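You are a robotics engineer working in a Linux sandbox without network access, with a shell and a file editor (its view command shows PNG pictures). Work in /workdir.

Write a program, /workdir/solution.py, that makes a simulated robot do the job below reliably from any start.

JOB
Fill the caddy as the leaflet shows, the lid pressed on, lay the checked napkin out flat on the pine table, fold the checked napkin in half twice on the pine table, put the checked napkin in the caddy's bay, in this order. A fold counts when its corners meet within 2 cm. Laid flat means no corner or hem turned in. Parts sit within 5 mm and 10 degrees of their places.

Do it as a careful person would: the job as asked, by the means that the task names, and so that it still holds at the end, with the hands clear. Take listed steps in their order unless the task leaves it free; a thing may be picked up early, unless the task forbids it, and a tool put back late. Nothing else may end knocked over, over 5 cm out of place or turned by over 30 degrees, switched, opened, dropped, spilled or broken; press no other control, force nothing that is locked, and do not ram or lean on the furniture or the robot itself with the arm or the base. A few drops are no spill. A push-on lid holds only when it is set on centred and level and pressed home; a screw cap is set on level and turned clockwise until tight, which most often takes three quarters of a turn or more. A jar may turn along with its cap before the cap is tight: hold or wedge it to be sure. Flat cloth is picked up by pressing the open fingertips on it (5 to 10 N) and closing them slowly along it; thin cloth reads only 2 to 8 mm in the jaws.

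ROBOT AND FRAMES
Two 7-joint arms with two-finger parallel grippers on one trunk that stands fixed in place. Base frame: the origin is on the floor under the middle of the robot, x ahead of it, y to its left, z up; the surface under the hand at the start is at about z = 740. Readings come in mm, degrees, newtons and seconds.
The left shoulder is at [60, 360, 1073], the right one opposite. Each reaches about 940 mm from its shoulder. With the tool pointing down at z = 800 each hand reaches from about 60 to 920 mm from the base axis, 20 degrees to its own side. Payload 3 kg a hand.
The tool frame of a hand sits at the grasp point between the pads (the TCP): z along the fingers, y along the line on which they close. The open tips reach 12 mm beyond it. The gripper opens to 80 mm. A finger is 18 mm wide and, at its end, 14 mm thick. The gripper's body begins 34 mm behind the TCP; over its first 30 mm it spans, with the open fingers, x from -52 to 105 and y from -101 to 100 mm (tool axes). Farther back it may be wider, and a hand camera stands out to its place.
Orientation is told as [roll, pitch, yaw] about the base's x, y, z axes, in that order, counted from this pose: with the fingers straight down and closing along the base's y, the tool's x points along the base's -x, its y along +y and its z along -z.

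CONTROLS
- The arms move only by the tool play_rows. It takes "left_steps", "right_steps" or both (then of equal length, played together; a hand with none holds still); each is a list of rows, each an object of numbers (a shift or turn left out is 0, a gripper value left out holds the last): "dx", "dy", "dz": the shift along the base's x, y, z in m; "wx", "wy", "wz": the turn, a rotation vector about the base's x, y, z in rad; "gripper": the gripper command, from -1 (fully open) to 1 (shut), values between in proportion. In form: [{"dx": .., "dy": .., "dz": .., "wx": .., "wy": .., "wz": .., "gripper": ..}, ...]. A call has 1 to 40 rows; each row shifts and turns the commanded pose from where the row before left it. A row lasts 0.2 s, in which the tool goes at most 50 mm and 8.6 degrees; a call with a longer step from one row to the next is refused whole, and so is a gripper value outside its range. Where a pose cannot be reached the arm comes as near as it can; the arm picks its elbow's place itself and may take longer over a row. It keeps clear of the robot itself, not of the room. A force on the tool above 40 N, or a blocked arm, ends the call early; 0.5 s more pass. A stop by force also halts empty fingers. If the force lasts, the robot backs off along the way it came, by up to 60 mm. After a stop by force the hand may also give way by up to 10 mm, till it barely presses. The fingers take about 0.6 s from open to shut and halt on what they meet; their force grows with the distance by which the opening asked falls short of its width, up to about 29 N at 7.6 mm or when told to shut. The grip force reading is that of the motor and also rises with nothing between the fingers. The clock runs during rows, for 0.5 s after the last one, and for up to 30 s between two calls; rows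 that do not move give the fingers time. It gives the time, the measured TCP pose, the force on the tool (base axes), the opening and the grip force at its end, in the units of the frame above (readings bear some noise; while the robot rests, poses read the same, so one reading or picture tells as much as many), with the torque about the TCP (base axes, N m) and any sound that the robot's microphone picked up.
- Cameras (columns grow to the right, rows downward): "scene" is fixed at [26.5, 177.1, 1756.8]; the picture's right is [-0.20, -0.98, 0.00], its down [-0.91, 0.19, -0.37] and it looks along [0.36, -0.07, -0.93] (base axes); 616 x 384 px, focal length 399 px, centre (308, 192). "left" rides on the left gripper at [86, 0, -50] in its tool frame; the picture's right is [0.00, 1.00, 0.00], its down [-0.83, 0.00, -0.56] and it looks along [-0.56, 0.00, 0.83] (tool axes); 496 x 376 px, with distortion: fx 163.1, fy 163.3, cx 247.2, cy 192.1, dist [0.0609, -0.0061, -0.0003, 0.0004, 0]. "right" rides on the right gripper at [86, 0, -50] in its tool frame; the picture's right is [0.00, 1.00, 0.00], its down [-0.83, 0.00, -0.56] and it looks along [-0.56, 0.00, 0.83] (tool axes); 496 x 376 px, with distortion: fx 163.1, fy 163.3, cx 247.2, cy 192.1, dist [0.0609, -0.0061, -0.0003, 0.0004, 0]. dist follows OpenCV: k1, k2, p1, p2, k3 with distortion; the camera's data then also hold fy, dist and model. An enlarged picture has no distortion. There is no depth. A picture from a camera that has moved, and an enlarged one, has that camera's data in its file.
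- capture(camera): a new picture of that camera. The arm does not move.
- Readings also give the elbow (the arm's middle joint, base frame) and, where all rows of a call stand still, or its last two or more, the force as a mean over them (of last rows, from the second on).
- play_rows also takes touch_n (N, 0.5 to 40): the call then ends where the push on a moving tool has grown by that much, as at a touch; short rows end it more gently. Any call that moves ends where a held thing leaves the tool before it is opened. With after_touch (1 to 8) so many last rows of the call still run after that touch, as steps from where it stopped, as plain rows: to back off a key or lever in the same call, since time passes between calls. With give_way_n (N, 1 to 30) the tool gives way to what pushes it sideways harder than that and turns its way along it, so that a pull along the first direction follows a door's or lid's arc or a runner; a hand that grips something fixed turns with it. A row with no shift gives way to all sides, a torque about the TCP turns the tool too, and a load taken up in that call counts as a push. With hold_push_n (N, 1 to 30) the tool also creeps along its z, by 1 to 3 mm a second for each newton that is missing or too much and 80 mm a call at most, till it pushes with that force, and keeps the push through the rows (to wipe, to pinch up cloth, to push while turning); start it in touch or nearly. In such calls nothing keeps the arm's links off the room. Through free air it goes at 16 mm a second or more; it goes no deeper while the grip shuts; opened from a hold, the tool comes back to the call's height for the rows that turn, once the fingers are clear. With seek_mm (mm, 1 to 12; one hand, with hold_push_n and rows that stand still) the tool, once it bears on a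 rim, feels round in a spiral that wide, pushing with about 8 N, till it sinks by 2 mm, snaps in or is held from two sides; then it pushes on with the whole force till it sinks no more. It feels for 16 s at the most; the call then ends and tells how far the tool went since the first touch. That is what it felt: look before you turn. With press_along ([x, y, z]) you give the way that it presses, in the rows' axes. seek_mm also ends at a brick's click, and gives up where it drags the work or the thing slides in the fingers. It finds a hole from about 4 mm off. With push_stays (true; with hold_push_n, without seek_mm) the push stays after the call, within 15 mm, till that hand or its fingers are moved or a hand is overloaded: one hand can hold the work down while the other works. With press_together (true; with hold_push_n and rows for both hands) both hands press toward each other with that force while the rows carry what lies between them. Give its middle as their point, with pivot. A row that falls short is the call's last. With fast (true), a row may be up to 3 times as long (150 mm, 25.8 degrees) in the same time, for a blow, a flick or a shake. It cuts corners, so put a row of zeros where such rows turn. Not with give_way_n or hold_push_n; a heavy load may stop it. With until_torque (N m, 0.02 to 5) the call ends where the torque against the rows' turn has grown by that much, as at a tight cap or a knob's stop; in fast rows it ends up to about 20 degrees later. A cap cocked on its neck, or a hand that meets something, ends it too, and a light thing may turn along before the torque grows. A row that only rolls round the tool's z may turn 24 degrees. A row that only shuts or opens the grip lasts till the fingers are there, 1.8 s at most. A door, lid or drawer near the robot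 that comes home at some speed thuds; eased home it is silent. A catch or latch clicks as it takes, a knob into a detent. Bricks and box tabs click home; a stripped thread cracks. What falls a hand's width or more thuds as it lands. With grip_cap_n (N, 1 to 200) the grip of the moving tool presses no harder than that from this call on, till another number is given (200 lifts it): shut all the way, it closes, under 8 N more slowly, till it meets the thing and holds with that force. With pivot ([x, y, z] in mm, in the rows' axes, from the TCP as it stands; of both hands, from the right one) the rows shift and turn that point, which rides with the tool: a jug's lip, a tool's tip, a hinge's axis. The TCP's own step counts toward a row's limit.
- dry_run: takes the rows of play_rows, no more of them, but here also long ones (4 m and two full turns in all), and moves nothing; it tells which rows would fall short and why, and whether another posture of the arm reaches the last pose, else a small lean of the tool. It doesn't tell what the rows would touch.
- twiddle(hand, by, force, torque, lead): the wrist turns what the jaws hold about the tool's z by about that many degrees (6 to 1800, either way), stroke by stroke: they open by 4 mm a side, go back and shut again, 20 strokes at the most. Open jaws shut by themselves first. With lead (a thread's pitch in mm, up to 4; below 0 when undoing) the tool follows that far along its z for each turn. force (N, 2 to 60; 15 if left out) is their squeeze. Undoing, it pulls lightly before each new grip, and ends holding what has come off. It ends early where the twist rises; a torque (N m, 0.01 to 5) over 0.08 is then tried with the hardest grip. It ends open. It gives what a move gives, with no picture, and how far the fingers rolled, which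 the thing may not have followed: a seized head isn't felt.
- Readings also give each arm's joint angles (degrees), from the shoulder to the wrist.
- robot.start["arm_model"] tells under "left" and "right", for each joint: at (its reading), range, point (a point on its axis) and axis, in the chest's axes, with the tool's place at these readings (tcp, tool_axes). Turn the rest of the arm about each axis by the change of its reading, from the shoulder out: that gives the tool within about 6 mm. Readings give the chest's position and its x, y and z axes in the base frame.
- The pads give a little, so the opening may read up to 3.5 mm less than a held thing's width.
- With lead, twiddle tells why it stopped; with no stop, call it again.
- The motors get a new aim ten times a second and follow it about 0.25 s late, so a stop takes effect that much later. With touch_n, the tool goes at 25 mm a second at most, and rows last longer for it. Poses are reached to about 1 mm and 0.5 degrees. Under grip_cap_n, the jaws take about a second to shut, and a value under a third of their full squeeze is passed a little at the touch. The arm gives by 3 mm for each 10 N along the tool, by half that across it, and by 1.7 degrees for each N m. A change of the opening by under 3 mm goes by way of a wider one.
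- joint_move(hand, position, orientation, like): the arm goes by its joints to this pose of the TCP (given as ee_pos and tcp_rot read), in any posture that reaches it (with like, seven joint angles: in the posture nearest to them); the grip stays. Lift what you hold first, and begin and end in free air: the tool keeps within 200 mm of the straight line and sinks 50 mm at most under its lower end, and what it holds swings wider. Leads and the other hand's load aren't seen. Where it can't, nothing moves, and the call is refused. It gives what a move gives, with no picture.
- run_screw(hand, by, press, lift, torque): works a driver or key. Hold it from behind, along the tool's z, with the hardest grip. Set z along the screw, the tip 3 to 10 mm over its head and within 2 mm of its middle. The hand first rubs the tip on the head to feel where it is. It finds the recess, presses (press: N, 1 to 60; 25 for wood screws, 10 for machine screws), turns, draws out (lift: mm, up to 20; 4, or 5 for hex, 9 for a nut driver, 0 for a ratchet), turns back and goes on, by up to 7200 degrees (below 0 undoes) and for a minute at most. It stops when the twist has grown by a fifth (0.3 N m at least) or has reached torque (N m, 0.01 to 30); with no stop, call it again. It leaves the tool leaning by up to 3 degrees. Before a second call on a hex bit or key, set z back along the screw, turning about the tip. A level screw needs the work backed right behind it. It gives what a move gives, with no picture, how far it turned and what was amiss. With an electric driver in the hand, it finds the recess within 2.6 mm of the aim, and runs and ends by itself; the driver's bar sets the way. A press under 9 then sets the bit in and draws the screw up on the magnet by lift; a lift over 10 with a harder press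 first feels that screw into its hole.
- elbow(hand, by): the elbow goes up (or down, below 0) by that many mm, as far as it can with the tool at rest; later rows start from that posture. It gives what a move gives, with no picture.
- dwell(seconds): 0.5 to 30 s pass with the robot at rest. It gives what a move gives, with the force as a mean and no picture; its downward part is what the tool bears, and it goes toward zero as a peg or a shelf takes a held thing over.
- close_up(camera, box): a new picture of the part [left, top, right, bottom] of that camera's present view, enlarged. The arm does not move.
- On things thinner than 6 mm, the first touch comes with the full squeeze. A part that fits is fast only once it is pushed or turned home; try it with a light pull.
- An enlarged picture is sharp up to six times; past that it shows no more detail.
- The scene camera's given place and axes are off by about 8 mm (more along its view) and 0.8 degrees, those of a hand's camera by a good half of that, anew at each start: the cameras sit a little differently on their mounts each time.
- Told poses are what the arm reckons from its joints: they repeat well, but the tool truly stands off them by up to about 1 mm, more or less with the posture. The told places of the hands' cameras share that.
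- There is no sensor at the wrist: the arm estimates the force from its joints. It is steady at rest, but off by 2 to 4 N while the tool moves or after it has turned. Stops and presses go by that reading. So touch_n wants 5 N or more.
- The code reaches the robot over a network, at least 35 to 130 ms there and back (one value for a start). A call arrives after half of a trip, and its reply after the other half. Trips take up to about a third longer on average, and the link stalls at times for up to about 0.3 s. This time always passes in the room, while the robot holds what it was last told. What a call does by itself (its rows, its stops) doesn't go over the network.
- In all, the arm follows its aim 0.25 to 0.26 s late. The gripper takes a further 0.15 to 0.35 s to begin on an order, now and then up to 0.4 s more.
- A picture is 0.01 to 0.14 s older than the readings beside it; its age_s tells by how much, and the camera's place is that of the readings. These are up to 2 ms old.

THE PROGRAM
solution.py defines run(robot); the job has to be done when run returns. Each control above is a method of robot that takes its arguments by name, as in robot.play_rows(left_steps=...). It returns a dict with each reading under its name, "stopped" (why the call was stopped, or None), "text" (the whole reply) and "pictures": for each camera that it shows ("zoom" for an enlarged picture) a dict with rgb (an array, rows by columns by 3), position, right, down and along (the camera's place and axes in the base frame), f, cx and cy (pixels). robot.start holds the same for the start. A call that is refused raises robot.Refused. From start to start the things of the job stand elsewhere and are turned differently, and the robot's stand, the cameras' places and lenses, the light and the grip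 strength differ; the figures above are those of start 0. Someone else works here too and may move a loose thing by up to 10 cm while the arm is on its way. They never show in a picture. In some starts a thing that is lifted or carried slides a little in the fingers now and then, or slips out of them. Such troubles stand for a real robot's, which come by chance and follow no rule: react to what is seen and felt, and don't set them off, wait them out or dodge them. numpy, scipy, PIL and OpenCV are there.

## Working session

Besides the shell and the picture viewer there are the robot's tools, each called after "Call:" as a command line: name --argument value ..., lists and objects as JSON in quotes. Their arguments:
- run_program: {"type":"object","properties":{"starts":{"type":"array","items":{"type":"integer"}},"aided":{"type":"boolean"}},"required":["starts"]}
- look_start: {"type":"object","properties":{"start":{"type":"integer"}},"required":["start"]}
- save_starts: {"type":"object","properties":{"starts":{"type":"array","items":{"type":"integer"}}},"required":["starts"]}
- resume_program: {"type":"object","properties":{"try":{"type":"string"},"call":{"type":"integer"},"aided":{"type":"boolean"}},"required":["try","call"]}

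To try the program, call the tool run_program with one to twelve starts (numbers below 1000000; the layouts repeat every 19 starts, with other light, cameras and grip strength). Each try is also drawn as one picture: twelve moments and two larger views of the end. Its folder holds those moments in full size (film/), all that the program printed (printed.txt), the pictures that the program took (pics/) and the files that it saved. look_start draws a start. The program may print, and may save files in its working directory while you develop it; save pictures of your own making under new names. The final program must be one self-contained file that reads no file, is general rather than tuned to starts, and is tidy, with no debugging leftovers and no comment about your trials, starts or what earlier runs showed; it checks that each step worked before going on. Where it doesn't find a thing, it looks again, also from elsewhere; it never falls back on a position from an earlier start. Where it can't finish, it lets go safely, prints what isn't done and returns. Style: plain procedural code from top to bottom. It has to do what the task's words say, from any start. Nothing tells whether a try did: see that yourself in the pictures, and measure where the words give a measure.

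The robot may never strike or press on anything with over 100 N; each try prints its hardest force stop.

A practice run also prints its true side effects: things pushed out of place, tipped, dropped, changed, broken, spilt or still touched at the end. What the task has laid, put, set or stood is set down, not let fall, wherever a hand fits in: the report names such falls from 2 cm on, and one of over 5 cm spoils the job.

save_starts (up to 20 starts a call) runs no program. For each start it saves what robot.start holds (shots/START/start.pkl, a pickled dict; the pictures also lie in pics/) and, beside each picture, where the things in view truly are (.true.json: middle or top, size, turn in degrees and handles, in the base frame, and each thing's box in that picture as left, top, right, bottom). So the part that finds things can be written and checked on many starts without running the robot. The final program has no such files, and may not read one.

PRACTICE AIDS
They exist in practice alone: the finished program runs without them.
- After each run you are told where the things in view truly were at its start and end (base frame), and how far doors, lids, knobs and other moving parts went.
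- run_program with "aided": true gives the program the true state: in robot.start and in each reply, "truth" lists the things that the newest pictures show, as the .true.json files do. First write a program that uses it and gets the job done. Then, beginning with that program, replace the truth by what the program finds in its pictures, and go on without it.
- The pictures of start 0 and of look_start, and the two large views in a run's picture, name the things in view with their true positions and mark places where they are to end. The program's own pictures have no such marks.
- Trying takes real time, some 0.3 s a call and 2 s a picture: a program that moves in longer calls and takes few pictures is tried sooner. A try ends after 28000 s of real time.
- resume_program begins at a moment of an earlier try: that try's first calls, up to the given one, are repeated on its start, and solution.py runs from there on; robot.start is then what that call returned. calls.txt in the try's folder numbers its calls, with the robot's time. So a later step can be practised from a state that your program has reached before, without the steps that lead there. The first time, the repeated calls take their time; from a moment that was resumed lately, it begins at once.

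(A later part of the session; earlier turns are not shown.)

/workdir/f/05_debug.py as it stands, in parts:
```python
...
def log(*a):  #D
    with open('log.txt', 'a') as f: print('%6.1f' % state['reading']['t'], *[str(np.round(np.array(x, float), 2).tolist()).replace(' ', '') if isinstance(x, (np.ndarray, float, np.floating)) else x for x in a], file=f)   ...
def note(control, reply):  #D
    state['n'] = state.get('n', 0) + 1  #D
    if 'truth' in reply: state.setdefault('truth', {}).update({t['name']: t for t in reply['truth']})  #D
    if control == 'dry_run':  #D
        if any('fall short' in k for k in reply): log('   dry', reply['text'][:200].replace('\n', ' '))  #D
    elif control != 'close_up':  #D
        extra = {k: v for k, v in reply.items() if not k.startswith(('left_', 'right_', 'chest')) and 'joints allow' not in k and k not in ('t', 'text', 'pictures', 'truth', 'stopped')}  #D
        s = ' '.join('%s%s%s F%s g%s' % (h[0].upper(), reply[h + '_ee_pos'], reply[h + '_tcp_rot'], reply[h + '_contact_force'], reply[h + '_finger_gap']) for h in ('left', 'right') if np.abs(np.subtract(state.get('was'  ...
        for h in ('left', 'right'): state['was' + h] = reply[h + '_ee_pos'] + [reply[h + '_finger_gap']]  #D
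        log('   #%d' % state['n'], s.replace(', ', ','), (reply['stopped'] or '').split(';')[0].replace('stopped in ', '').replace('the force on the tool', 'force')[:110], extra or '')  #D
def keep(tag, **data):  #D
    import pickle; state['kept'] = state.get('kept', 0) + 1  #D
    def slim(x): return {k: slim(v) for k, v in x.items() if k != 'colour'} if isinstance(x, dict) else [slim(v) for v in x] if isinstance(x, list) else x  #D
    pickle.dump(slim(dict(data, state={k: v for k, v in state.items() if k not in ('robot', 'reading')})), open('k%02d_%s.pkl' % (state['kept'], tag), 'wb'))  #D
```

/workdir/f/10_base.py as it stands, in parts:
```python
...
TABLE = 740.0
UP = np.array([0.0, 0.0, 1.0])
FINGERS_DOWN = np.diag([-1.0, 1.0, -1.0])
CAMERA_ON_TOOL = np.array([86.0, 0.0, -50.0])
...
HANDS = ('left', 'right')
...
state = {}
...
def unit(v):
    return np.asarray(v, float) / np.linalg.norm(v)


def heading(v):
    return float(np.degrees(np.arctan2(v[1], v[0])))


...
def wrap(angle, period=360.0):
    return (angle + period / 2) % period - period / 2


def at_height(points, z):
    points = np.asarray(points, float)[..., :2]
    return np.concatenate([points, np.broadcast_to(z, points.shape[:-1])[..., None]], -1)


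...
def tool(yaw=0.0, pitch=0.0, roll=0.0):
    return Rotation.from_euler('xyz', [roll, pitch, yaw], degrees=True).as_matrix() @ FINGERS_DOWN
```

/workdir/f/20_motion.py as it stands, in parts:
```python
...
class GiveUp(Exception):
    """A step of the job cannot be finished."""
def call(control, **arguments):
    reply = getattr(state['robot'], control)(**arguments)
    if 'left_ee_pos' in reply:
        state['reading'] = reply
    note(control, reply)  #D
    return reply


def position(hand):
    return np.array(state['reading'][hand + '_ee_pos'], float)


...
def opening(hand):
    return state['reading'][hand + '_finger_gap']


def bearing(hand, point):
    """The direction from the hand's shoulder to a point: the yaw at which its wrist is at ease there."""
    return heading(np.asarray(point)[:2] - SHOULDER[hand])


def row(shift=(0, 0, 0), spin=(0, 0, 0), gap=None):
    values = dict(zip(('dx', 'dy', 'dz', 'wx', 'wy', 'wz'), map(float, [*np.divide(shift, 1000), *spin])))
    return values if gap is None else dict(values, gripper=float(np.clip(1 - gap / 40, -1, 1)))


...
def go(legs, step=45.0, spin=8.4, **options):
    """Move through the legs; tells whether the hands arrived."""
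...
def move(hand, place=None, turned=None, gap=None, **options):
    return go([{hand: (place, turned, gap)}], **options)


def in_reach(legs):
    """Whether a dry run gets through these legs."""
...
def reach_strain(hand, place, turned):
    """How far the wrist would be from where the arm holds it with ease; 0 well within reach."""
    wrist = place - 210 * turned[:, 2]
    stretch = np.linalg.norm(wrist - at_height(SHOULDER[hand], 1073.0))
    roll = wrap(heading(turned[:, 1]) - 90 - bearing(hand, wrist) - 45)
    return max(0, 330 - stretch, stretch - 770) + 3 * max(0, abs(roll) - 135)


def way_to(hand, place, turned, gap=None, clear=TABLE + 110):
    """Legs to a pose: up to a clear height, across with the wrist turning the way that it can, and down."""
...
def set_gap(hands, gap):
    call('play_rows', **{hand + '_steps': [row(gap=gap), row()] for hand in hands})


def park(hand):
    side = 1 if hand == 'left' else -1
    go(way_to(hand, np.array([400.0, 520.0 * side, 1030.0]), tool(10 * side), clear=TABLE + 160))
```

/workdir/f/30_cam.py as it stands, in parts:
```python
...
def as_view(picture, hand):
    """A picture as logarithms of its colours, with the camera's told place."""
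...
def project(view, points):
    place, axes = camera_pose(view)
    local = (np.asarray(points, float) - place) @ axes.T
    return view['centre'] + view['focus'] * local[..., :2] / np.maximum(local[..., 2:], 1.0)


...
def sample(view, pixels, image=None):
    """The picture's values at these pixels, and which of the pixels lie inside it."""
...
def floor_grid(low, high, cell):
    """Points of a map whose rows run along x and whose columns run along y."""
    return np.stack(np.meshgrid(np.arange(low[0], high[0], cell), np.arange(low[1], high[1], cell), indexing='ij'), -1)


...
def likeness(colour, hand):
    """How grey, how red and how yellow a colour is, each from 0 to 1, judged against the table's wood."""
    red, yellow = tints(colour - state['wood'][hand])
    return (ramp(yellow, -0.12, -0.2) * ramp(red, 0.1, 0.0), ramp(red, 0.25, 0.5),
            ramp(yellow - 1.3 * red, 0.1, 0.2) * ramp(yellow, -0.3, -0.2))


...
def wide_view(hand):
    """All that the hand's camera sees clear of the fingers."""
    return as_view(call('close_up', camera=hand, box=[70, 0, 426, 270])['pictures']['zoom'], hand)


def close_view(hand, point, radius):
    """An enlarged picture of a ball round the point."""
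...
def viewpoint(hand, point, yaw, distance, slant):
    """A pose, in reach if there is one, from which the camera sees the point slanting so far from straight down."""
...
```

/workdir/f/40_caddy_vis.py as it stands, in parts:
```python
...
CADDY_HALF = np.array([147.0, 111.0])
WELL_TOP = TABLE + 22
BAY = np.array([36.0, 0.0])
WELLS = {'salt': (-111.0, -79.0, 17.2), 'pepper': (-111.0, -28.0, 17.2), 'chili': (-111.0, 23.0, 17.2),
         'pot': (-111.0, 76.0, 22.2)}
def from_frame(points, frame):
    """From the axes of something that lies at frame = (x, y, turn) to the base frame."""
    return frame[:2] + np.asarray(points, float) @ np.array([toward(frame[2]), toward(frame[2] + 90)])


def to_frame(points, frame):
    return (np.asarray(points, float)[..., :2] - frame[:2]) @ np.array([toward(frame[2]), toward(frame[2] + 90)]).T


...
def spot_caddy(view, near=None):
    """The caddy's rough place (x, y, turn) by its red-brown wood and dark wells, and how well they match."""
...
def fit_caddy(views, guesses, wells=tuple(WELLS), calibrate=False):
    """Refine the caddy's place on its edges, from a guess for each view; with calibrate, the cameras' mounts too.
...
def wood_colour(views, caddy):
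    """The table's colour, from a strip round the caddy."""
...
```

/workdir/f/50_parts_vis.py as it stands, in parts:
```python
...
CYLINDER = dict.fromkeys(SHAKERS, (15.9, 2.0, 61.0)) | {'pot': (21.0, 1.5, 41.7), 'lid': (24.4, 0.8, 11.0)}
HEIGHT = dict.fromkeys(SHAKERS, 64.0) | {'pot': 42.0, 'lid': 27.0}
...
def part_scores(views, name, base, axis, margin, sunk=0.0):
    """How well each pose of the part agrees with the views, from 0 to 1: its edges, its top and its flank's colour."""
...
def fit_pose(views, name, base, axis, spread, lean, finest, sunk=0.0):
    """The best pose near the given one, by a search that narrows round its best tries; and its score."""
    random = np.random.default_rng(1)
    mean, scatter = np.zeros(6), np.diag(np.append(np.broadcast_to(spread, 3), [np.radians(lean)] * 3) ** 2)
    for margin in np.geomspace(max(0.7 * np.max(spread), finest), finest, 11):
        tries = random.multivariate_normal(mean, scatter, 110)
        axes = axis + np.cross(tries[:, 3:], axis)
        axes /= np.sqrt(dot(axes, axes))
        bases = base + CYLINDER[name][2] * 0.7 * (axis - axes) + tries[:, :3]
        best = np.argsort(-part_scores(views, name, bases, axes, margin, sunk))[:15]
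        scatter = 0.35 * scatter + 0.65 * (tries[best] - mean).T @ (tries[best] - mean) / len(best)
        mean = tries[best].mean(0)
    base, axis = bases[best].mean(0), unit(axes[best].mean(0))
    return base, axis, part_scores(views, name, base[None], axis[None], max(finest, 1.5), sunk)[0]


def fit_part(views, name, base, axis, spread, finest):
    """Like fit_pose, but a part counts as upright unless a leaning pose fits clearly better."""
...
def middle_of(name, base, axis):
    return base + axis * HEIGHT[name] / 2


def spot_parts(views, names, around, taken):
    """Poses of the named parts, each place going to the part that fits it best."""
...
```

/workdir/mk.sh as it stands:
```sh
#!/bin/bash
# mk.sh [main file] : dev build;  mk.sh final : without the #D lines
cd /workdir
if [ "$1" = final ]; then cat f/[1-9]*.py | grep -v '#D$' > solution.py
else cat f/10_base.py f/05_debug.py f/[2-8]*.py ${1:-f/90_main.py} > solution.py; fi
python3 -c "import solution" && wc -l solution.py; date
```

```bash
cd /workdir && python3 - <<'E'
s=open('f/50_parts_vis.py').read()
s=s.replace("np.diag(np.append(np.broadcast_to(spread, 3), [np.radians(lean)] * 3) ** 2)","np.diag(np.append(spread * np.ones(3), np.radians(lean) * np.ones(3)) ** 2)")
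open('f/50_parts_vis.py','w').write(s)
s=open('f/05_debug.py').read()
s=s.replace("[:110], extra or '')","[:90], extra or '', *[l for l in reply['text'].split('\\n') if l.startswith('heard')])")
open('f/05_debug.py','w').write(s)
s=open('f/20_motion.py').read()
s=s.replace('''def park(hand):
    side = 1 if hand == 'left' else -1
    go(way_to(hand, np.array([400.0, 520.0 * side, 1030.0]), tool(10 * side), clear=TABLE + 160))
''','''def travel(hand, place, turned, gap=None, clear=TABLE + 110):
    """Bring the hand to a pose in free air, by its joints where the straight way fails; tells whether it is there."""
    if go(way_to(hand, place, turned, gap, clear)):
        return True
    move(hand, at_height(position(hand), max(position(hand)[2], clear + 100)))
    try:
        call('joint_move', hand=hand, position=list(at_height(place, max(place[2], clear + 100))),
             orientation=list(Rotation.from_matrix(turned @ FINGERS_DOWN).as_euler('xyz', degrees=True)))
    except state['robot'].Refused:
        return False
    return move(hand, place, turned, gap)


def park(hand):
    side = 1 if hand == 'left' else -1
    place = np.array([400.0, 540.0 * side, 1050.0])
    if np.linalg.norm(position(hand) - place) > 20:
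        travel(hand, place, tool(10 * side), 80, clear=TABLE + 160)


def make_room_for(hand):
    park('left' if hand == 'right' else 'right')
''')
open('f/20_motion.py','w').write(s)
E
cat > f/60_fill.py <<'E'
# ---------------------------------------------------------------- filling the caddy

PARTS = (*SHAKERS, 'pot', 'lid')
WELL_FLOOR = TABLE + 6
LID_OVERLAP = 8.0
GRIP_HEIGHT = dict.fromkeys(SHAKERS, 50.0) | {'pot': 37.0, 'lid': 26.5}
GRIP_WIDTH = dict.fromkeys(SHAKERS, 32.0) | {'pot': 42.0, 'lid': 15.0}


def wells_middle():
    return at_height(from_frame([WELLS['pot'][0], 0.0], state['caddy']), WELL_TOP)


def free_wells():
    return tuple(name for name in WELLS if name not in state['placed'])


def seat(name):
    """Where the part's base belongs."""
    if name == 'lid':
        return seat('pot') + (HEIGHT['pot'] - LID_OVERLAP) * UP
    return at_height(from_frame(WELLS[name][:2], state['caddy']), WELL_FLOOR)


def known_parts():
    return state['loose'] | {name: (seat(name), UP) for name in state['placed']}


def find_caddy(hand):
    """Look for the caddy from above, from one place after another."""
    for eye in ((460, -110, 1100), (460, 130, 1100), (460, -330, 1100), (640, -110, 1110)):
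        turned = tool(0 if hand == 'right' else -40, 20 if eye[0] < 600 else 0)
        go(way_to(hand, eye - turned @ CAMERA_ON_TOOL, turned))
        caddy, match = spot_caddy(wide_view(hand))
        log('spot caddy', caddy, match)  #D
        if match > 0.38:
            state['caddy'] = caddy
            return
    raise GiveUp('the caddy was not found')


def calibrate(hand):
    """See the wells from three sides, and fit both the caddy's place and how the camera sits on its mount."""
    make_room_for(hand)
    sides = {'right': ((-55, 330, 22), (10, 170, 12), (95, 220, 25)), 'left': ((-45, 330, 32), (5, 220, 35), (55, 260, 40))}
    for attempt in range(3):
        if attempt or 'caddy' not in state:
            find_caddy(hand)
        middle, views = wells_middle(), []
        for swing, distance, slant in sides[hand]:
            go(way_to(hand, *viewpoint(hand, middle, bearing(hand, middle) + swing, distance, slant), 80))
            views.append(close_view(hand, middle, 125))
        guesses = [spot_caddy(view, state['caddy'])[0] for view in views]
        caddy, share = fit_caddy(views, guesses, free_wells(), calibrate=True)
        log('calibrated', hand, caddy, share, state['mount'][hand])  #D
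        keep('cal', views=views)  #D
        if share > 0.4:
            state['caddy'], state['wood'][hand] = caddy, wood_colour(views, caddy)
            return
        state['mount'][hand] = np.zeros(6)
    raise GiveUp(f'the {hand} camera could not be set right on the caddy')


def confirm_caddy(hand):
    """Refine the caddy's place from where the hand is; tells whether it is still about where it was."""
    view = close_view(hand, wells_middle(), 130)
    caddy, share = fit_caddy([view], [state['caddy']], free_wells())
    log('confirm', caddy - state['caddy'], share)  #D
    keep('re', views=[view])  #D
    if share > 0.25:
        state['caddy'] = caddy
    return share > 0.25


def refind_caddy(hand):
    """Find the caddy anew after it has been moved."""
    for swing in (0, 40, -40):
        middle = wells_middle()
        go(way_to(hand, *viewpoint(hand, middle, bearing(hand, middle) + swing, 330, 25), clear=TABLE + 160))
        view = wide_view(hand)
        guess, match = spot_caddy(view, None if swing else state['caddy'])
        log('refind', guess, match)  #D
        if match > 0.3:
            state['caddy'] = guess
            if confirm_caddy(hand):
                return
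    raise GiveUp('the caddy was not found again')


def survey(thorough, shun):
    """Find the parts that are not yet in the caddy, from a row of places, or two rows if thorough."""
    hand, views = 'right', []
    make_room_for(hand)
    if thorough:
        refind_caddy(hand)
    middle = state['caddy'][:2]
    for reach_out, pitch in ((60, 5), (-160, 15))[not thorough:]:
        for side in sorted((-190, 0, 190), key=lambda side: side * (middle[1] - position(hand)[1])):
            eye = np.array([max(middle[0] + reach_out, 340), middle[1] + side, 1080])
            go(way_to(hand, eye - tool(0, pitch) @ CAMERA_ON_TOOL, tool(0, pitch), 80))
            views += [as_view(call('close_up', camera=hand, box=box)['pictures']['zoom'], hand)
                      for box in ([0, 20, 290, 240], [206, 20, 496, 240])]
    keep('survey', views=views)  #D
    state['survey'] = views
    state['loose'] = spot_parts(views, [name for name in PARTS if name not in state['placed']], middle,
                                [seat(name) for name in state['placed']] + shun)
    for name, pose in state['loose'].items(): log('survey', name, *pose)  #D


def is_part(views, name, base, axis, least, sunk=0.0):
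    """Whether the views show this part at this pose, rather than nothing or another shaker."""
    scores = {other: part_scores(views, other, base[None], axis[None], 2.0, sunk)[0]
              for other in (SHAKERS if name in SHAKERS else [name])}
    log('   is', name, np.array(list(scores.values())))  #D
    return scores[name] > max(least, max(scores.values()) - 0.04) and base[2] > TABLE - 5


def inspect(hand, name, base, axis):
    """Look at a part closely from two sides; gives the views and the part's pose."""
    middle, views = middle_of(name, base, axis), []
    facing, now = bearing(hand, middle), heading(orientation(hand)[:, 1]) - 90
    for swing in sorted((-40, 40), key=lambda swing: abs(wrap(facing + swing - now))):
        go(way_to(hand, *viewpoint(hand, middle, facing + swing, 215, 33), 80))
        views.append(close_view(hand, middle, 62))
    base, axis, _ = fit_part(views, name, base, axis, 5.0, 0.6)
    log('inspect', name, base, axis, _)  #D
    keep('insp', views=views, name=name, base=base, axis=axis)  #D
    return views, base, axis


def hand_points(gap):
    """Points on the fingers, and points under the gripper's body, in the tool's axes."""
    fingers = [(x, side * (gap / 2 + out * (14 + (12 - z) / 4)), z)
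               for x in (-9, 0, 9) for side in (-1, 1) for out in (0, 0.5, 1) for z in (12, 0, -12, -24)]
    body = [(x, y, z) for x in np.linspace(-52, 105, 12) for y in np.linspace(-101, 101, 15) for z in (-34, -64)]
    return np.array(fingers), np.array(body)


def clearance(points, ignore=()):
    """The least distance from these points to the table, the caddy and the parts."""
    local = to_frame(points, state['caddy'])
    wall = np.abs((np.abs(local - BAY) - 107.5).max(1)) - 3.5
    block = np.maximum((np.abs(local) - CADDY_HALF).max(1), local[:, 0] + 75)
    gaps = [points[:, 2] - TABLE, np.maximum(wall, points[:, 2] - TABLE - 30), np.maximum(block, points[:, 2] - WELL_TOP)]
    for name, (base, axis) in known_parts().items():
        if name not in ignore:
            rise = (points - base) @ axis
            away = np.linalg.norm(points - base - rise[:, None] * axis, axis=1)
            gaps.append(np.maximum(away - CYLINDER[name][0], np.abs(rise - HEIGHT[name] / 2) - HEIGHT[name] / 2))
    return np.min(gaps)


def cloth_under(points):
    """The share of these places that the survey shows covered by the napkin's red checks."""
    layers = [(view, *sample(view, project(view, at_height(points, TABLE + 20)[None]))) for view in state['survey']]
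    return min((likeness(colour, view['hand'])[1].mean() for view, colour, inside in layers if inside.all()), default=0.0)


def grip_point(name, base, axis, turned):
    """Where the tool takes the part; one that lies is taken a little above its axis."""
    return base + GRIP_HEIGHT[name] * axis - turned[:, 2] * (4 if axis[2] < 0.6 else 0)


def best_hold(hand, name, base, axis, leans, gap):
    """The best clear and reachable way to hold the part at this pose: (cost, orientation), or None.

    A lean is the angle between the tool and the part's axis, about the line on which the fingers close."""
    along_axis = Rotation.align_vectors([axis], [UP])[0].as_matrix()
    fingers, body = hand_points(gap)
    holds = []
    for lean in leans:
        for yaw in range(0, 360, 5 if axis[2] < 0.6 else 10):
            turned = along_axis @ tool(yaw, lean)
            place = grip_point(name, base, axis, turned)
            spots = place + np.concatenate([fingers, body]) @ turned.T
            room = clearance(spots, {name})
            if room > 1 and turned[2, 2] < -0.15:
                ease = abs(wrap(heading(turned[:, 1]) - 90 - bearing(hand, place)))
                holds.append((2 * reach_strain(hand, place, turned) + 1.5 * abs(lean - leans[0]) + 0.1 * ease
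                              + 4 * max(0, 12 - room) + 60 * cloth_under(spots[:len(fingers)]), place, turned))
    for cost, place, turned in sorted(holds, key=lambda hold: hold[0])[:20]:
        if in_reach(way_to(hand, place + 70 * UP, turned) + [{hand: (place - 4 * UP,)}]):
            log('   hold', hand, name, cost, turned[:, 2])  #D
            return cost, turned
    return None


def pick_hold(hand, name, base, axis):
    leans = (0, 10, -10, 20, -20, 30, -30) if axis[2] > 0.6 else (75, 70, 80, 60)
    return best_hold(hand, name, base, axis, leans, GRIP_WIDTH[name] + 22)


def choose_hand(name):
    """The right hand, unless the left one takes the part with clearly more ease."""
    costs = {}
    for hand, extra in (('right', 0), ('left', 20)):
        hold = pick_hold(hand, name, *state['loose'][name])
        costs[hand] = extra + (hold[0] if hold else 1000)
        if costs[hand] < 25:
            break
    return min(costs, key=costs.get)


def grips(hand, name):
    return abs(opening(hand) - GRIP_WIDTH[name] + 0.5) < 4


def pick_part(hand, name):
    """Take the part from where it was seen; tells whether the hand holds it."""
    views, base, axis = inspect(hand, name, *state['loose'].pop(name))
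    hold = is_part(views, name, base, axis, 0.42) and pick_hold(hand, name, base, axis)
    if not hold:
        return False
    turned, gap = hold[1], GRIP_WIDTH[name] + 22
    back = -turned[:, 2]
    if not travel(hand, grip_point(name, base, axis, turned) + 48 * back, turned, 80):
        return False
    views.append(close_view(hand, middle_of(name, base, axis), 50))
    keep('fin', views=views, name=name, base=base, axis=axis)  #D
    log('   still', part_scores(views[-1:], name, base[None], axis[None], 2.5)[0])  #D
    if part_scores(views[-1:], name, base[None], axis[None], 2.5)[0] < 0.3:
        return False
    base, axis, _ = fit_pose(views, name, base, axis, 1.5, 0.0 if axis[2] > 0.9999 else 2.0, 0.6)
    log('final', name, base, axis, _)  #D
    place = grip_point(name, base, axis, turned)
    go([{hand: (None, None, gap)}, {hand: (place + 28 * back, turned)}], step=12)
    move(hand, place, turned, touch_n=8)
    if np.linalg.norm(position(hand) - place) < 6:
        set_gap([hand], 0)
        if grips(hand, name):
            state['held'] = ((base - position(hand)) @ orientation(hand) * [1, 0, 1], unit(axis @ orientation(hand) * [1, 0, 1]))
            return True
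        set_gap([hand], gap)
    move(hand, position(hand) + 60 * back, step=20)
    return False


def check_grip(hand, name):
    """See whether the held part has slid in the fingers, and if so note where it is now."""
    place, turned = position(hand), orientation(hand)
    base, axis = state['held']
    view = close_view(hand, place + turned @ middle_of(name, base, axis), 55)
    view['told'] = ((view['told'][0] - place) @ turned, view['told'][1] @ turned)
    before = part_scores([view], name, base[None], axis[None], 1.5)[0]
    base, axis, score = fit_pose([view], name, base, axis, np.array([2.0, 0.3, 5.0]), np.array([0.0, 4.0, 0.0]), 0.8)
    log('grip', name, before, score, base - state['held'][0], axis - state['held'][1])  #D
    keep('held', views=[view], name=name)  #D
    if score > before + 0.12:
        state['held'] = (base, axis)


def carry_height(name, start, end):
    """How high the held part's base must be to pass over all that lies between two places."""
    way = np.linspace(start[:2], end[:2], 30)
    tops = [base[2] + HEIGHT[other] for other, (base, _) in known_parts().items()
            if np.linalg.norm(way - base[:2], axis=1).min() < 65]
    return max(tops + [TABLE + 30]) + 12


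def carry(hand, name, target):
    """Bring the held part, upright, over the target; gives the tool's orientation there, or None."""
    lean = np.degrees(np.arctan2(state['held'][1][0], -state['held'][1][2]))
    hold = best_hold(hand, name, target, UP, (lean,), GRIP_WIDTH[name] + 10)
    if not hold or hold[0] > 150:
        return None
    slant = max(abs(lean), np.degrees(np.arccos(min(1.0, -orientation(hand)[2, 2]))))
    height = carry_height(name, position(hand), target) + GRIP_HEIGHT[name] + 1.2 * max(0, slant - 15)
    move(hand, at_height(position(hand), max(height, position(hand)[2])), step=20)
    arrived = go(way_to(hand, at_height(target - hold[1] @ state['held'][0], height), hold[1], clear=height), step=30)
    return hold[1] if arrived and grips(hand, name) else None


def lower_part(hand, name, target, turned, depth):
    """Lower the held part onto the target, which lies this deep in its hole; tells whether it got there."""
    place = target - turned @ state['held'][0]
    move(hand, place + (depth + 9) * UP, turned, step=20)
    move(hand, place + (depth + 8) * UP, turned)
    move(hand, place - 6 * UP, turned, touch_n=7)
    still = {hand + '_steps': [row()] * 5, 'press_along': [0, 0, -1]}
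    if depth and grips(hand, name) and position(hand)[2] > place[2] + 4:
        call('play_rows', **still, hold_push_n=25 if name == 'lid' else 10, seek_mm=4)
    if depth and grips(hand, name) and name == 'lid' and position(hand)[2] < place[2] + 4:
        call('play_rows', **still, hold_push_n=25)
    log('lowered', name, position(hand) - place)  #D
    if grips(hand, name) and position(hand)[2] < place[2] + (4 if depth else 14):
        return True
    move(hand, position(hand) + 30 * UP, step=15)
    return False


def let_go(hand, name):
    set_gap([hand], GRIP_WIDTH[name] + 10)
    go([{hand: (position(hand) - 45 * orientation(hand)[:, 2],)},
        {hand: (position(hand) - 45 * orientation(hand)[:, 2] + 25 * UP, None, 80)}], step=20)


def seat_part(hand, name):
    """Carry the held part to its seat, set it in and let go; tells whether that was done."""
    for _ in range(3):
        turned = carry(hand, name, seat(name)) if grips(hand, name) else None
        if turned is None:
            return False
        if not confirm_caddy(hand):
            refind_caddy(hand)
            continue
        if name != 'lid':
            check_grip(hand, name)
        if lower_part(hand, name, seat(name), turned, LID_OVERLAP if name == 'lid' else WELL_TOP - WELL_FLOOR):
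            let_go(hand, name)
            return True
    return False


def stand_aside(hand, name):
    """Stand the held part on a free spot, from which it can be taken afresh."""
    spots = [at_height(from_frame(BAY + (0, side), state['caddy']), WELL_FLOOR) for side in (0, 50, -50)]
    spots += [at_height(from_frame(CADDY_HALF * corner + 70 * np.sign(corner), state['caddy']), TABLE)
              for corner in ((0, -1), (-1, 0), (1, 0), (0, 1))]
    for spot in spots:
        if grips(hand, name) and clearance((spot + 45 * UP)[None]) > 40 and cloth_under(spot + floor_grid((-30, -30), (31, 31), 10.0).reshape(-1, 2) @ np.eye(2, 3)) < 0.05:
            turned = carry(hand, name, spot)
            if turned is not None and lower_part(hand, name, spot, turned, 0):
                state['loose'][name] = (spot, UP)
                let_go(hand, name)
                return
    if grips(hand, name):
        raise GiveUp(f'no place was found for the {name}')


def sits_right(hand, name):
    """Whether the part is seen upright in its seat, from where the hand is or else from two sides."""
    sunk = 0 if name == 'lid' else WELL_TOP - WELL_FLOOR
    views = [close_view(hand, seat(name) + 0.7 * HEIGHT[name] * UP, 50)]
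    keep('sits', views=views, name=name, base=seat(name))  #D
    return is_part(views, name, seat(name), UP, 0.35, sunk) or is_part(inspect(hand, name, seat(name), UP)[0], name, seat(name), UP, 0.35, sunk)


def fill_caddy():
    for name in PARTS:
        shun = []
        for attempt in range(8):
            if name not in state['loose']:
                survey(attempt > 1, shun if attempt % 2 == 0 else [])
            state['loose'].setdefault(name, (seat(name), UP))
            hand, last_seen = choose_hand(name), middle_of(name, *state['loose'][name])
            make_room_for(hand)
            if not pick_part(hand, name):
                shun = [last_seen]
            elif not seat_part(hand, name):
                stand_aside(hand, name)
            elif sits_right(hand, name):
                state['placed'].append(name)
                break
        else:
            raise GiveUp(f'the {name} is not in its place in the caddy')


E
cat > f/90_main.py <<'E'
def run(robot):
    state.update(robot=robot, reading=robot.start, placed=[], loose={}, wood={},
                 mount={hand: np.zeros(6) for hand in HANDS})
    try:
        calibrate('right')
        calibrate('left')
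        fill_caddy()
        park('right'); log('FILLED')  #D
    except GiveUp as reason:
        print('Not done:', reason)
E
./mk.sh
```

```text
932 solution.py
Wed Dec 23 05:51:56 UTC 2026
```

Call:
run_program --starts '[10,3,2,5,9,17,18,6]' --aided true

```text
start 10: the program ran to its end; ended at 237 s after 196 calls; force stops 0; side effects: none; picture: runs/011_start10/film.png
truly, at the start (base frame, mm): supper caddy middle [543.0, -201.0, 755.0], turned -88.0 degrees; chili shaker middle [422.0, 23.0, 772.0], turned -87.0 degrees; salt shaker middle [366.0, 25.0, 756.0], turned -178.0 degrees; pepper shaker middle [311.0, -310.0, 772.0], turned -152.0 degrees; butter pot middle [369.0, -399.0, 761.0], turned 124.0 degrees; butter pot lid middle [340.0, -207.0, 765.0], turned -13.0 degrees; checked napkin middle [534.0, 144.0, 756.0], its own corners [[560.0, 173.0, 740.0], [602.0, 145.0, 759.0], [515.0, 40.0, 741.0], [441.0, 237.0, 741.0]], 33% lying open; pine table top [695.0, 100.0, 740.0], turned 90.0 degrees; caddy's bay top [542.0, -165.0, 746.0], turned 92.0 degrees; shaker board middle [370.0, -185.0, 746.0], turned -90.0 degrees; caddy leaflet middle [866.0, 28.0, 873.0], turned -110.0 degrees
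truly, at the end (base frame, mm): supper caddy middle [543.0, -201.0, 755.0], turned -88.0 degrees; chili shaker middle [422.0, 23.0, 772.0], turned -87.0 degrees; salt shaker middle [366.0, 25.0, 756.0], turned -178.0 degrees; pepper shaker middle [311.0, -310.0, 772.0], turned -152.0 degrees; checked napkin middle [534.0, 144.0, 756.0], its own corners [[560.0, 173.0, 740.0], [602.0, 145.0, 759.0], [515.0, 40.0, 741.0], [441.0, 237.0, 741.0]], 33% lying open; pine table top [695.0, 100.0, 740.0], turned 90.0 degrees; caddy's bay top [542.0, -165.0, 746.0], turned 92.0 degrees; shaker board middle [370.0, -185.0, 746.0], turned -90.0 degrees
Not done: the salt is not in its place in the caddy

start 3: the program ran to its end; ended at 259 s after 221 calls; force stops 14, the hardest at 59 N; side effects: caddy lid is still touched; picture: runs/011_start3/film.png
truly, at the start (base frame, mm): supper caddy middle [495.0, -141.0, 755.0], turned -90.0 degrees; chili shaker middle [322.0, 65.0, 772.0], turned -96.0 degrees; salt shaker middle [391.0, 62.0, 772.0], turned 69.0 degrees; pepper shaker middle [338.0, -220.0, 784.0], turned -128.0 degrees; butter pot middle [319.0, -25.0, 773.0], turned -136.0 degrees; butter pot lid middle [260.0, -232.0, 760.0], turned 118.0 degrees; checked napkin middle [430.0, 166.0, 754.0], its own corners [[460.0, 203.0, 741.0], [522.0, 127.0, 752.0], [435.0, 25.0, 743.0], [324.0, 224.0, 741.0]], 35% lying open; pine table top [645.0, 150.0, 740.0], turned 90.0 degrees; caddy's bay top [495.0, -105.0, 746.0], turned 90.0 degrees; caddy leaflet middle [890.0, 123.0, 873.0], turned -86.0 degrees; shaker board middle [320.0, -144.0, 746.0], turned -94.0 degrees
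truly, at the end (base frame, mm): supper caddy middle [426.0, -183.0, 755.0], turned -65.0 degrees; chili shaker middle [443.0, -289.0, 781.0], turned -122.0 degrees; salt shaker middle [538.0, -266.0, 777.0], turned 71.0 degrees; pepper shaker middle [498.0, -271.0, 778.0], turned -132.0 degrees; butter pot middle [317.0, -146.0, 796.0], turned -20.0 degrees; butter pot lid middle [317.0, -146.0, 824.0], turned -134.0 degrees; checked napkin middle [429.0, 165.0, 753.0], its own corners [[460.0, 203.0, 741.0], [521.0, 127.0, 752.0], [452.0, 16.0, 741.0], [324.0, 224.0, 741.0]], 38% lying open; pine table top [645.0, 150.0, 740.0], turned 90.0 degrees; caddy's bay top [410.0, -150.0, 746.0], turned 115.0 degrees; shaker board middle [249.0, -171.0, 746.0], turned -71.0 degrees
Not done: no place was found for the lid

start 2: the program ran to its end; ended at 177 s after 138 calls; force stops 0; side effects: none; picture: runs/011_start2/film.png
truly, at the start (base frame, mm): supper caddy middle [595.0, -91.0, 755.0], turned -90.0 degrees; chili shaker middle [404.0, 106.0, 772.0], turned -128.0 degrees; salt shaker middle [391.0, -84.0, 784.0], turned -106.0 degrees; pepper shaker middle [396.0, 16.0, 784.0], turned 89.0 degrees; butter pot middle [401.0, -182.0, 773.0], turned -91.0 degrees; butter pot lid middle [376.0, -304.0, 760.0], turned -53.0 degrees; checked napkin middle [495.0, 226.0, 755.0], its own corners [[524.0, 254.0, 740.0], [596.0, 212.0, 752.0], [490.0, 101.0, 741.0], [365.0, 300.0, 742.0]], 38% lying open; pine table top [745.0, 200.0, 740.0], turned 90.0 degrees; caddy's bay top [595.0, -55.0, 746.0], turned 90.0 degrees; shaker board middle [402.0, -122.0, 746.0], turned -91.0 degrees
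truly, at the end (base frame, mm): supper caddy middle [595.0, -91.0, 755.0], turned -90.0 degrees; chili shaker middle [572.0, -202.0, 778.0], turned -159.0 degrees; salt shaker middle [675.0, -202.0, 778.0], turned -137.0 degrees; pepper shaker middle [624.0, -202.0, 778.0], turned 59.0 degrees; butter pot middle [520.0, -201.0, 767.0], turned -71.0 degrees; butter pot lid middle [520.0, -201.0, 795.0], turned -44.0 degrees; checked napkin middle [495.0, 226.0, 755.0], its own corners [[524.0, 254.0, 740.0], [596.0, 212.0, 752.0], [490.0, 101.0, 741.0], [365.0, 300.0, 742.0]], 38% lying open; pine table top [745.0, 200.0, 740.0], turned 90.0 degrees; caddy's bay top [595.0, -55.0, 746.0], turned 90.0 degrees

start 5: the program ran to its end; ended at 165 s after 138 calls; force stops 0; side effects: none; picture: runs/011_start5/film.png
truly, at the start (base frame, mm): supper caddy middle [586.0, -82.0, 755.0], turned -90.0 degrees; chili shaker middle [466.0, 111.0, 772.0], turned 49.0 degrees; salt shaker middle [445.0, -19.0, 784.0], turned -90.0 degrees; pepper shaker middle [363.0, -53.0, 772.0], turned 53.0 degrees; butter pot middle [364.0, -135.0, 767.0], turned -29.0 degrees; butter pot lid middle [466.0, -292.0, 753.0], turned -117.0 degrees; checked napkin middle [552.0, 244.0, 755.0], its own corners [[589.0, 281.0, 741.0], [639.0, 206.0, 747.0], [578.0, 124.0, 741.0], [431.0, 329.0, 744.0]], 37% lying open; pine table top [745.0, 200.0, 740.0], turned 90.0 degrees; caddy's bay top [586.0, -46.0, 746.0], turned 90.0 degrees; shaker board middle [420.0, -85.0, 746.0], turned -90.0 degrees
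truly, at the end (base frame, mm): supper caddy middle [586.0, -82.0, 755.0], turned -90.0 degrees; chili shaker middle [562.0, -193.0, 778.0], turned 19.0 degrees; salt shaker middle [664.0, -193.0, 778.0], turned -110.0 degrees; pepper shaker middle [614.0, -193.0, 778.0], turned 23.0 degrees; butter pot middle [511.0, -193.0, 767.0], turned 63.0 degrees; butter pot lid middle [511.0, -193.0, 795.0], turned -107.0 degrees; checked napkin middle [552.0, 244.0, 755.0], its own corners [[589.0, 281.0, 741.0], [639.0, 206.0, 747.0], [578.0, 124.0, 741.0], [431.0, 329.0, 744.0]], 37% lying open; pine table top [745.0, 200.0, 740.0], turned 90.0 degrees; caddy's bay top [586.0, -46.0, 746.0], turned 90.0 degrees

start 9: the program ran to its end; ended at 180 s after 138 calls; force stops 0; side effects: none; picture: runs/011_start9/film.png
truly, at the start (base frame, mm): supper caddy middle [547.0, -180.0, 755.0], turned -89.0 degrees; chili shaker middle [340.0, -301.0, 784.0], turned -38.0 degrees; salt shaker middle [390.0, 18.0, 772.0], turned 2.0 degrees; pepper shaker middle [315.0, -132.0, 772.0], turned -142.0 degrees; butter pot middle [341.0, -221.0, 773.0], turned 76.0 degrees; butter pot lid middle [420.0, -393.0, 753.0], turned 169.0 degrees; checked napkin middle [467.0, 129.0, 755.0], its own corners [[508.0, 154.0, 741.0], [553.0, 84.0, 753.0], [498.0, 14.0, 741.0], [358.0, 227.0, 741.0]], 35% lying open; pine table top [695.0, 100.0, 740.0], turned 90.0 degrees; caddy's bay top [546.0, -144.0, 746.0], turned 91.0 degrees; caddy leaflet middle [865.0, 54.0, 873.0], turned -88.0 degrees; shaker board middle [370.0, -185.0, 746.0], turned -90.0 degrees
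truly, at the end (base frame, mm): supper caddy middle [547.0, -180.0, 755.0], turned -89.0 degrees; chili shaker middle [526.0, -292.0, 778.0], turned -39.0 degrees; salt shaker middle [629.0, -289.0, 778.0], turned -37.0 degrees; pepper shaker middle [578.0, -291.0, 778.0], turned -172.0 degrees; butter pot middle [475.0, -294.0, 767.0], turned 177.0 degrees; butter pot lid middle [475.0, -294.0, 795.0], turned -170.0 degrees; checked napkin middle [467.0, 129.0, 755.0], its own corners [[508.0, 154.0, 741.0], [553.0, 84.0, 753.0], [498.0, 14.0, 741.0], [358.0, 227.0, 741.0]], 35% lying open; pine table top [695.0, 100.0, 740.0], turned 90.0 degrees; caddy's bay top [546.0, -144.0, 746.0], turned 91.0 degrees

start 17: the program ran to its end; ended at 171 s after 160 calls; force stops 0; side effects: none; picture: runs/011_start17/film.png
truly, at the start (base frame, mm): supper caddy middle [546.0, -88.0, 755.0], turned -89.0 degrees; chili shaker middle [371.0, 103.0, 772.0], turned 151.0 degrees; salt shaker middle [351.0, 33.0, 784.0], turned 70.0 degrees; pepper shaker middle [321.0, -42.0, 784.0], turned -13.0 degrees; butter pot middle [348.0, -138.0, 773.0], turned 5.0 degrees; butter pot lid middle [324.0, -269.0, 760.0], turned -88.0 degrees; checked napkin middle [482.0, 320.0, 754.0], its own corners [[528.0, 349.0, 741.0], [576.0, 271.0, 743.0], [480.0, 173.0, 741.0], [365.0, 388.0, 741.0]], 38% lying open; pine table top [695.0, 200.0, 740.0], turned 90.0 degrees; caddy's bay top [545.0, -52.0, 746.0], turned 91.0 degrees; shaker board middle [354.0, -89.0, 746.0], turned -88.0 degrees
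truly, at the end (base frame, mm): supper caddy middle [546.0, -88.0, 755.0], turned -89.0 degrees; chili shaker middle [523.0, -200.0, 778.0], turned 111.0 degrees; salt shaker middle [626.0, -197.0, 778.0], turned 40.0 degrees; pepper shaker middle [576.0, -198.0, 778.0], turned -42.0 degrees; butter pot middle [472.0, -201.0, 767.0], turned 23.0 degrees; butter pot lid middle [472.0, -201.0, 795.0], turned -100.0 degrees; checked napkin middle [482.0, 320.0, 754.0], its own corners [[528.0, 349.0, 741.0], [576.0, 271.0, 743.0], [480.0, 173.0, 741.0], [365.0, 388.0, 741.0]], 38% lying open; pine table top [695.0, 200.0, 740.0], turned 90.0 degrees; caddy's bay top [545.0, -52.0, 746.0], turned 91.0 degrees

start 18: the program ran to its end; ended at 177 s after 157 calls; force stops 0; side effects: none; picture: runs/011_start18/film.png
truly, at the start (base frame, mm): supper caddy middle [547.0, -158.0, 755.0], turned -91.0 degrees; chili shaker middle [380.0, -24.0, 784.0], turned 112.0 degrees; salt shaker middle [385.0, -95.0, 784.0], turned -131.0 degrees; pepper shaker middle [319.0, 21.0, 772.0], turned 175.0 degrees; butter pot middle [422.0, 58.0, 761.0], turned 67.0 degrees; butter pot lid middle [322.0, -300.0, 762.0], turned -145.0 degrees; checked napkin middle [532.0, 202.0, 755.0], its own corners [[568.0, 230.0, 741.0], [620.0, 172.0, 741.0], [549.0, 82.0, 741.0], [409.0, 283.0, 741.0]], 35% lying open; pine table top [695.0, 150.0, 740.0], turned 90.0 degrees; caddy's bay top [548.0, -122.0, 746.0], turned 89.0 degrees; shaker board middle [363.0, -147.0, 746.0], turned -93.0 degrees; caddy leaflet middle [889.0, 107.0, 873.0], turned -97.0 degrees
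truly, at the end (base frame, mm): supper caddy middle [547.0, -158.0, 755.0], turned -91.0 degrees; chili shaker middle [521.0, -269.0, 778.0], turned 72.0 degrees; salt shaker middle [624.0, -271.0, 778.0], turned -161.0 degrees; pepper shaker middle [573.0, -270.0, 778.0], turned 85.0 degrees; butter pot middle [470.0, -269.0, 767.0], turned 63.0 degrees; butter pot lid middle [470.0, -269.0, 795.0], turned 167.0 degrees; checked napkin middle [532.0, 202.0, 755.0], its own corners [[568.0, 230.0, 741.0], [620.0, 172.0, 741.0], [549.0, 82.0, 741.0], [409.0, 283.0, 741.0]], 35% lying open; pine table top [695.0, 150.0, 740.0], turned 90.0 degrees; caddy's bay top [548.0, -122.0, 746.0], turned 89.0 degrees

start 6: the program ran to its end; ended at 167 s after 139 calls; force stops 0; side effects: none; picture: runs/011_start6/film.png
truly, at the start (base frame, mm): supper caddy middle [548.0, -150.0, 755.0], turned -93.0 degrees; chili shaker middle [305.0, 29.0, 772.0], turned -173.0 degrees; salt shaker middle [362.0, -202.0, 784.0], turned -150.0 degrees; pepper shaker middle [432.0, -343.0, 772.0], turned 155.0 degrees; butter pot middle [365.0, -359.0, 761.0], turned -88.0 degrees; butter pot lid middle [345.0, -131.0, 765.0], turned -79.0 degrees; checked napkin middle [552.0, 226.0, 757.0], its own corners [[584.0, 255.0, 741.0], [640.0, 205.0, 759.0], [558.0, 131.0, 741.0], [460.0, 323.0, 744.0]], 32% lying open; pine table top [695.0, 150.0, 740.0], turned 90.0 degrees; caddy's bay top [549.0, -114.0, 746.0], turned 87.0 degrees; shaker board middle [353.0, -150.0, 746.0], turned -92.0 degrees; caddy leaflet middle [899.0, 111.0, 873.0], turned -108.0 degrees
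truly, at the end (base frame, mm): supper caddy middle [548.0, -150.0, 755.0], turned -93.0 degrees; chili shaker middle [519.0, -260.0, 778.0], turned 137.0 degrees; salt shaker middle [623.0, -265.0, 778.0], turned 170.0 degrees; pepper shaker middle [570.0, -262.0, 778.0], turned 164.0 degrees; butter pot middle [468.0, -259.0, 767.0], turned 42.0 degrees; butter pot lid middle [468.0, -259.0, 795.0], turned -109.0 degrees; checked napkin middle [552.0, 226.0, 757.0], its own corners [[584.0, 255.0, 741.0], [640.0, 205.0, 759.0], [558.0, 131.0, 741.0], [460.0, 323.0, 744.0]], 32% lying open; pine table top [695.0, 150.0, 740.0], turned 90.0 degrees; caddy's bay top [550.0, -114.0, 746.0], turned 87.0 degrees
```

```bash
cd /workdir && cat > lg.sh <<'E'
#!/bin/bash
# lg.sh run from to : compact log
awk -v a=${2:-0} -v b=${3:-99999} '$1+0>=a && $1+0<=b' runs/$1/log.txt | grep -v "  cand\|  dry" | sed 's/ \+/ /g; s/\.0\b//g' | cut -c1-${W:-170}
E
chmod +x lg.sh; grep -n "force\b.*N\|stopped\|row [0-9]" runs/011_start3/log.txt | grep -v "changed by as much\|dry" | head -5 | cut -c1-200; ./lg.sh 011_start3 150 205 | head -70; ./lg.sh 011_start10 0 62 | grep -v "#" | head -30; grep dry runs/011_start10/log.txt | head -3 | cut -c1-200
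```

```text
149: 143.3    #136 R[277.5,-269.8,868.8][-0.5,9.8,68.3] F[1.0,0.4,-0.5] g80.0  {'right hand out of reach, approached as far as the arm can': 'row 4 (row 4: joint 4 at its end (1 is at the shoulder); s
150: 145.2    #138 R[243.1,-248.6,871.2][0.1,11.4,30.2] F[1.1,0.4,0.4] g80.0  {'right hand out of reach, approached as far as the arm can': 'row 6 (row 6: joint 2, 4 at its end (1 is at the shoulder);
167: 160.8    #153 R[420.9,-251.9,814.8][0.6,31.5,40.0] F[-1.6,0.5,2.0] g14.1 row 5 (right hand): it sank and bears again, or is held from two sides {'the right tool went since the first touch': [0.8,
193: 212.8    #176 R[496.6,-103.5,808.6][-0.1,31.2,30.2] F[-0.7,1.8,0.6] g14.4 row 5 (right hand): force passed its limit at 40 N (the readings are from after the stop) {'stops so far': '1, the hardes
194: 213.8    #177 R[498.4,-103.7,808.4][-0.1,31.1,30.2] F[-0.7,1.2,0.1] g14.4 row 1 (right hand): force passed its limit at 40 N (the readings are from after the stop) {'stops so far': '2, the hardes
 150.4 #144 R[256.2,-232.6,772.5][-14.2,15.3,34] F[-0.5,0.7,-0.5] g36.8 
 151.7 #145 R[256.2,-232.8,774.2][-14.5,15.3,33.9] F[-2.2,0.7,4.2] g14.4 
 151.7 hold right lid 37.19 [-0.4,-0.33,-0.86]
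 153.4 #147 R[256,-232,865.6][-14.1,15.8,34.2] F[-1.3,1.1,-2.5] g14.4 
 155.1 #148 R[420.6,-252.3,867.7][-0.3,31,40] F[-1.4,1.4,-0.4] g13.8 
 155.1 confirm [-0.45,-0.81,-0.19] 0.81
 156.4 #150 R[420,-251.9,825.4][0.1,31.3,40.1] F[-1.5,1.1,0.6] g13.8 
 157.1 #151 
 158.2 #152 R[420.2,-252,821.6][0.1,31.3,40.2] F[-0.5,0.3,-1.2] g14.1 row 1 (right hand): force changed by as much as was asked {'stopped in row 1 (right hand)': "the for
 160.8 #153 R[420.9,-251.9,814.8][0.6,31.5,40] F[-1.6,0.5,2] g14.1 row 5 (right hand): it sank and bears again, or is held from two sides {'the right tool went since the 
 160.8 lowered lid [1.12,0.05,6.21]
 161.8 #154 R[421,-252.8,843.9][0.6,31.5,40] F[0.9,-0.3,-3] g14.1 
 161.8 hold right lid 38.36 [-0.4,-0.33,-0.86]
 162.8 #156 R[421.3,-252.9,868.6][0.6,31.5,40] F[-0.1,-0.4,-2.7] g14.1 
 163.6 #157 R[420.2,-251.7,868.3][0.1,31.2,39.7] F[-0.2,-0.6,-2.3] g14.1 
 163.6 confirm [-0.33,-0.12,0.09] 0.79
 164.8 #159 R[419.4,-252.3,826.1][0.1,31.2,40.2] F[-1,0.5,-1.6] g14.1 
 165.6 #160 R[419.3,-252.3,825.1][0.2,31.2,40.3] F[-1.6,0.8,-1.1] g14.1 
 166.9 #161 R[419.2,-252.2,814.7][0.2,31.2,40.3] F[2.3,-0.2,-0.8] g14.1 row 1 (right hand): force changed by as much as was asked {'stopped in row 1 (right hand)': "the f
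 184.1 #162 {'the right tool went since the first touch': [0.2, 0.7, -0.1]}
 184.1 lowered lid [0.26,0.89,6.01]
 185 #163 R[420.6,-251.6,842.2][-0.1,30.9,40.6] F[2,0.6,-3.1] g13.8 
 185 hold right lid 37.78 [-0.4,-0.33,-0.86]
 186.1 #165 R[420.1,-252,867.5][-0.1,31,40.6] F[1.9,0.2,-2.5] g13.8 
 186.8 #166 
 186.8 confirm [-0.1,-0.17,0.07] 0.81
 188.1 #168 R[419.5,-252.9,825.7][0.2,31.2,40] F[1.5,-0.8,-0.6] g13.8 
 188.8 #169 R[419.4,-252.5,824.8][-0.2,30.9,39.8] F[1.4,-2.1,-1.1] g13.8 
 190.2 #170 R[420.3,-252.3,814.7][-0.2,30.9,39.8] F[0.9,1.4,0.3] g13.8 row 1 (right hand): force changed by as much as was asked {'stopped in row 1 (right hand)': "the fo
 4.4 spot caddy [552,-203.4,93] 0.64
 12.2 calibrated right [544.5,-200.46,92.04] 0.91 [1.26,-3.56,-2.66,-0.69,-0.11,-0.27]
 25.4 calibrated left [543.36,-200.56,91.84] 0.91 [-3.26,0.57,1.5,0.04,0.08,0.3]
 36.8 survey lid [341.72,-206.8,752.18] [0,0,1]
 36.8 survey salt [366.97,55.04,755.03] [0.02,-1,0.03]
 36.8 survey chili [423.28,23.15,739.26] [0,0,1]
 36.8 survey pepper [312.74,-310.84,739.59] [0,0,1]
 46 inspect salt [366.49,56.17,757.82] [0.04,-1,-0.02] 0.76
 46 is salt [0.78,0.33,0.33]
 53.3 survey lid [341.88,-206.83,752.48] [0,0,1]
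 53.3 survey chili [423.46,23.49,736.92] [0,0,1]
 53.3 survey salt [367.04,54.93,754.75] [0.02,-1,0.04]
 53.3 survey pepper [312.71,-310.84,739.59] [0,0,1]
```

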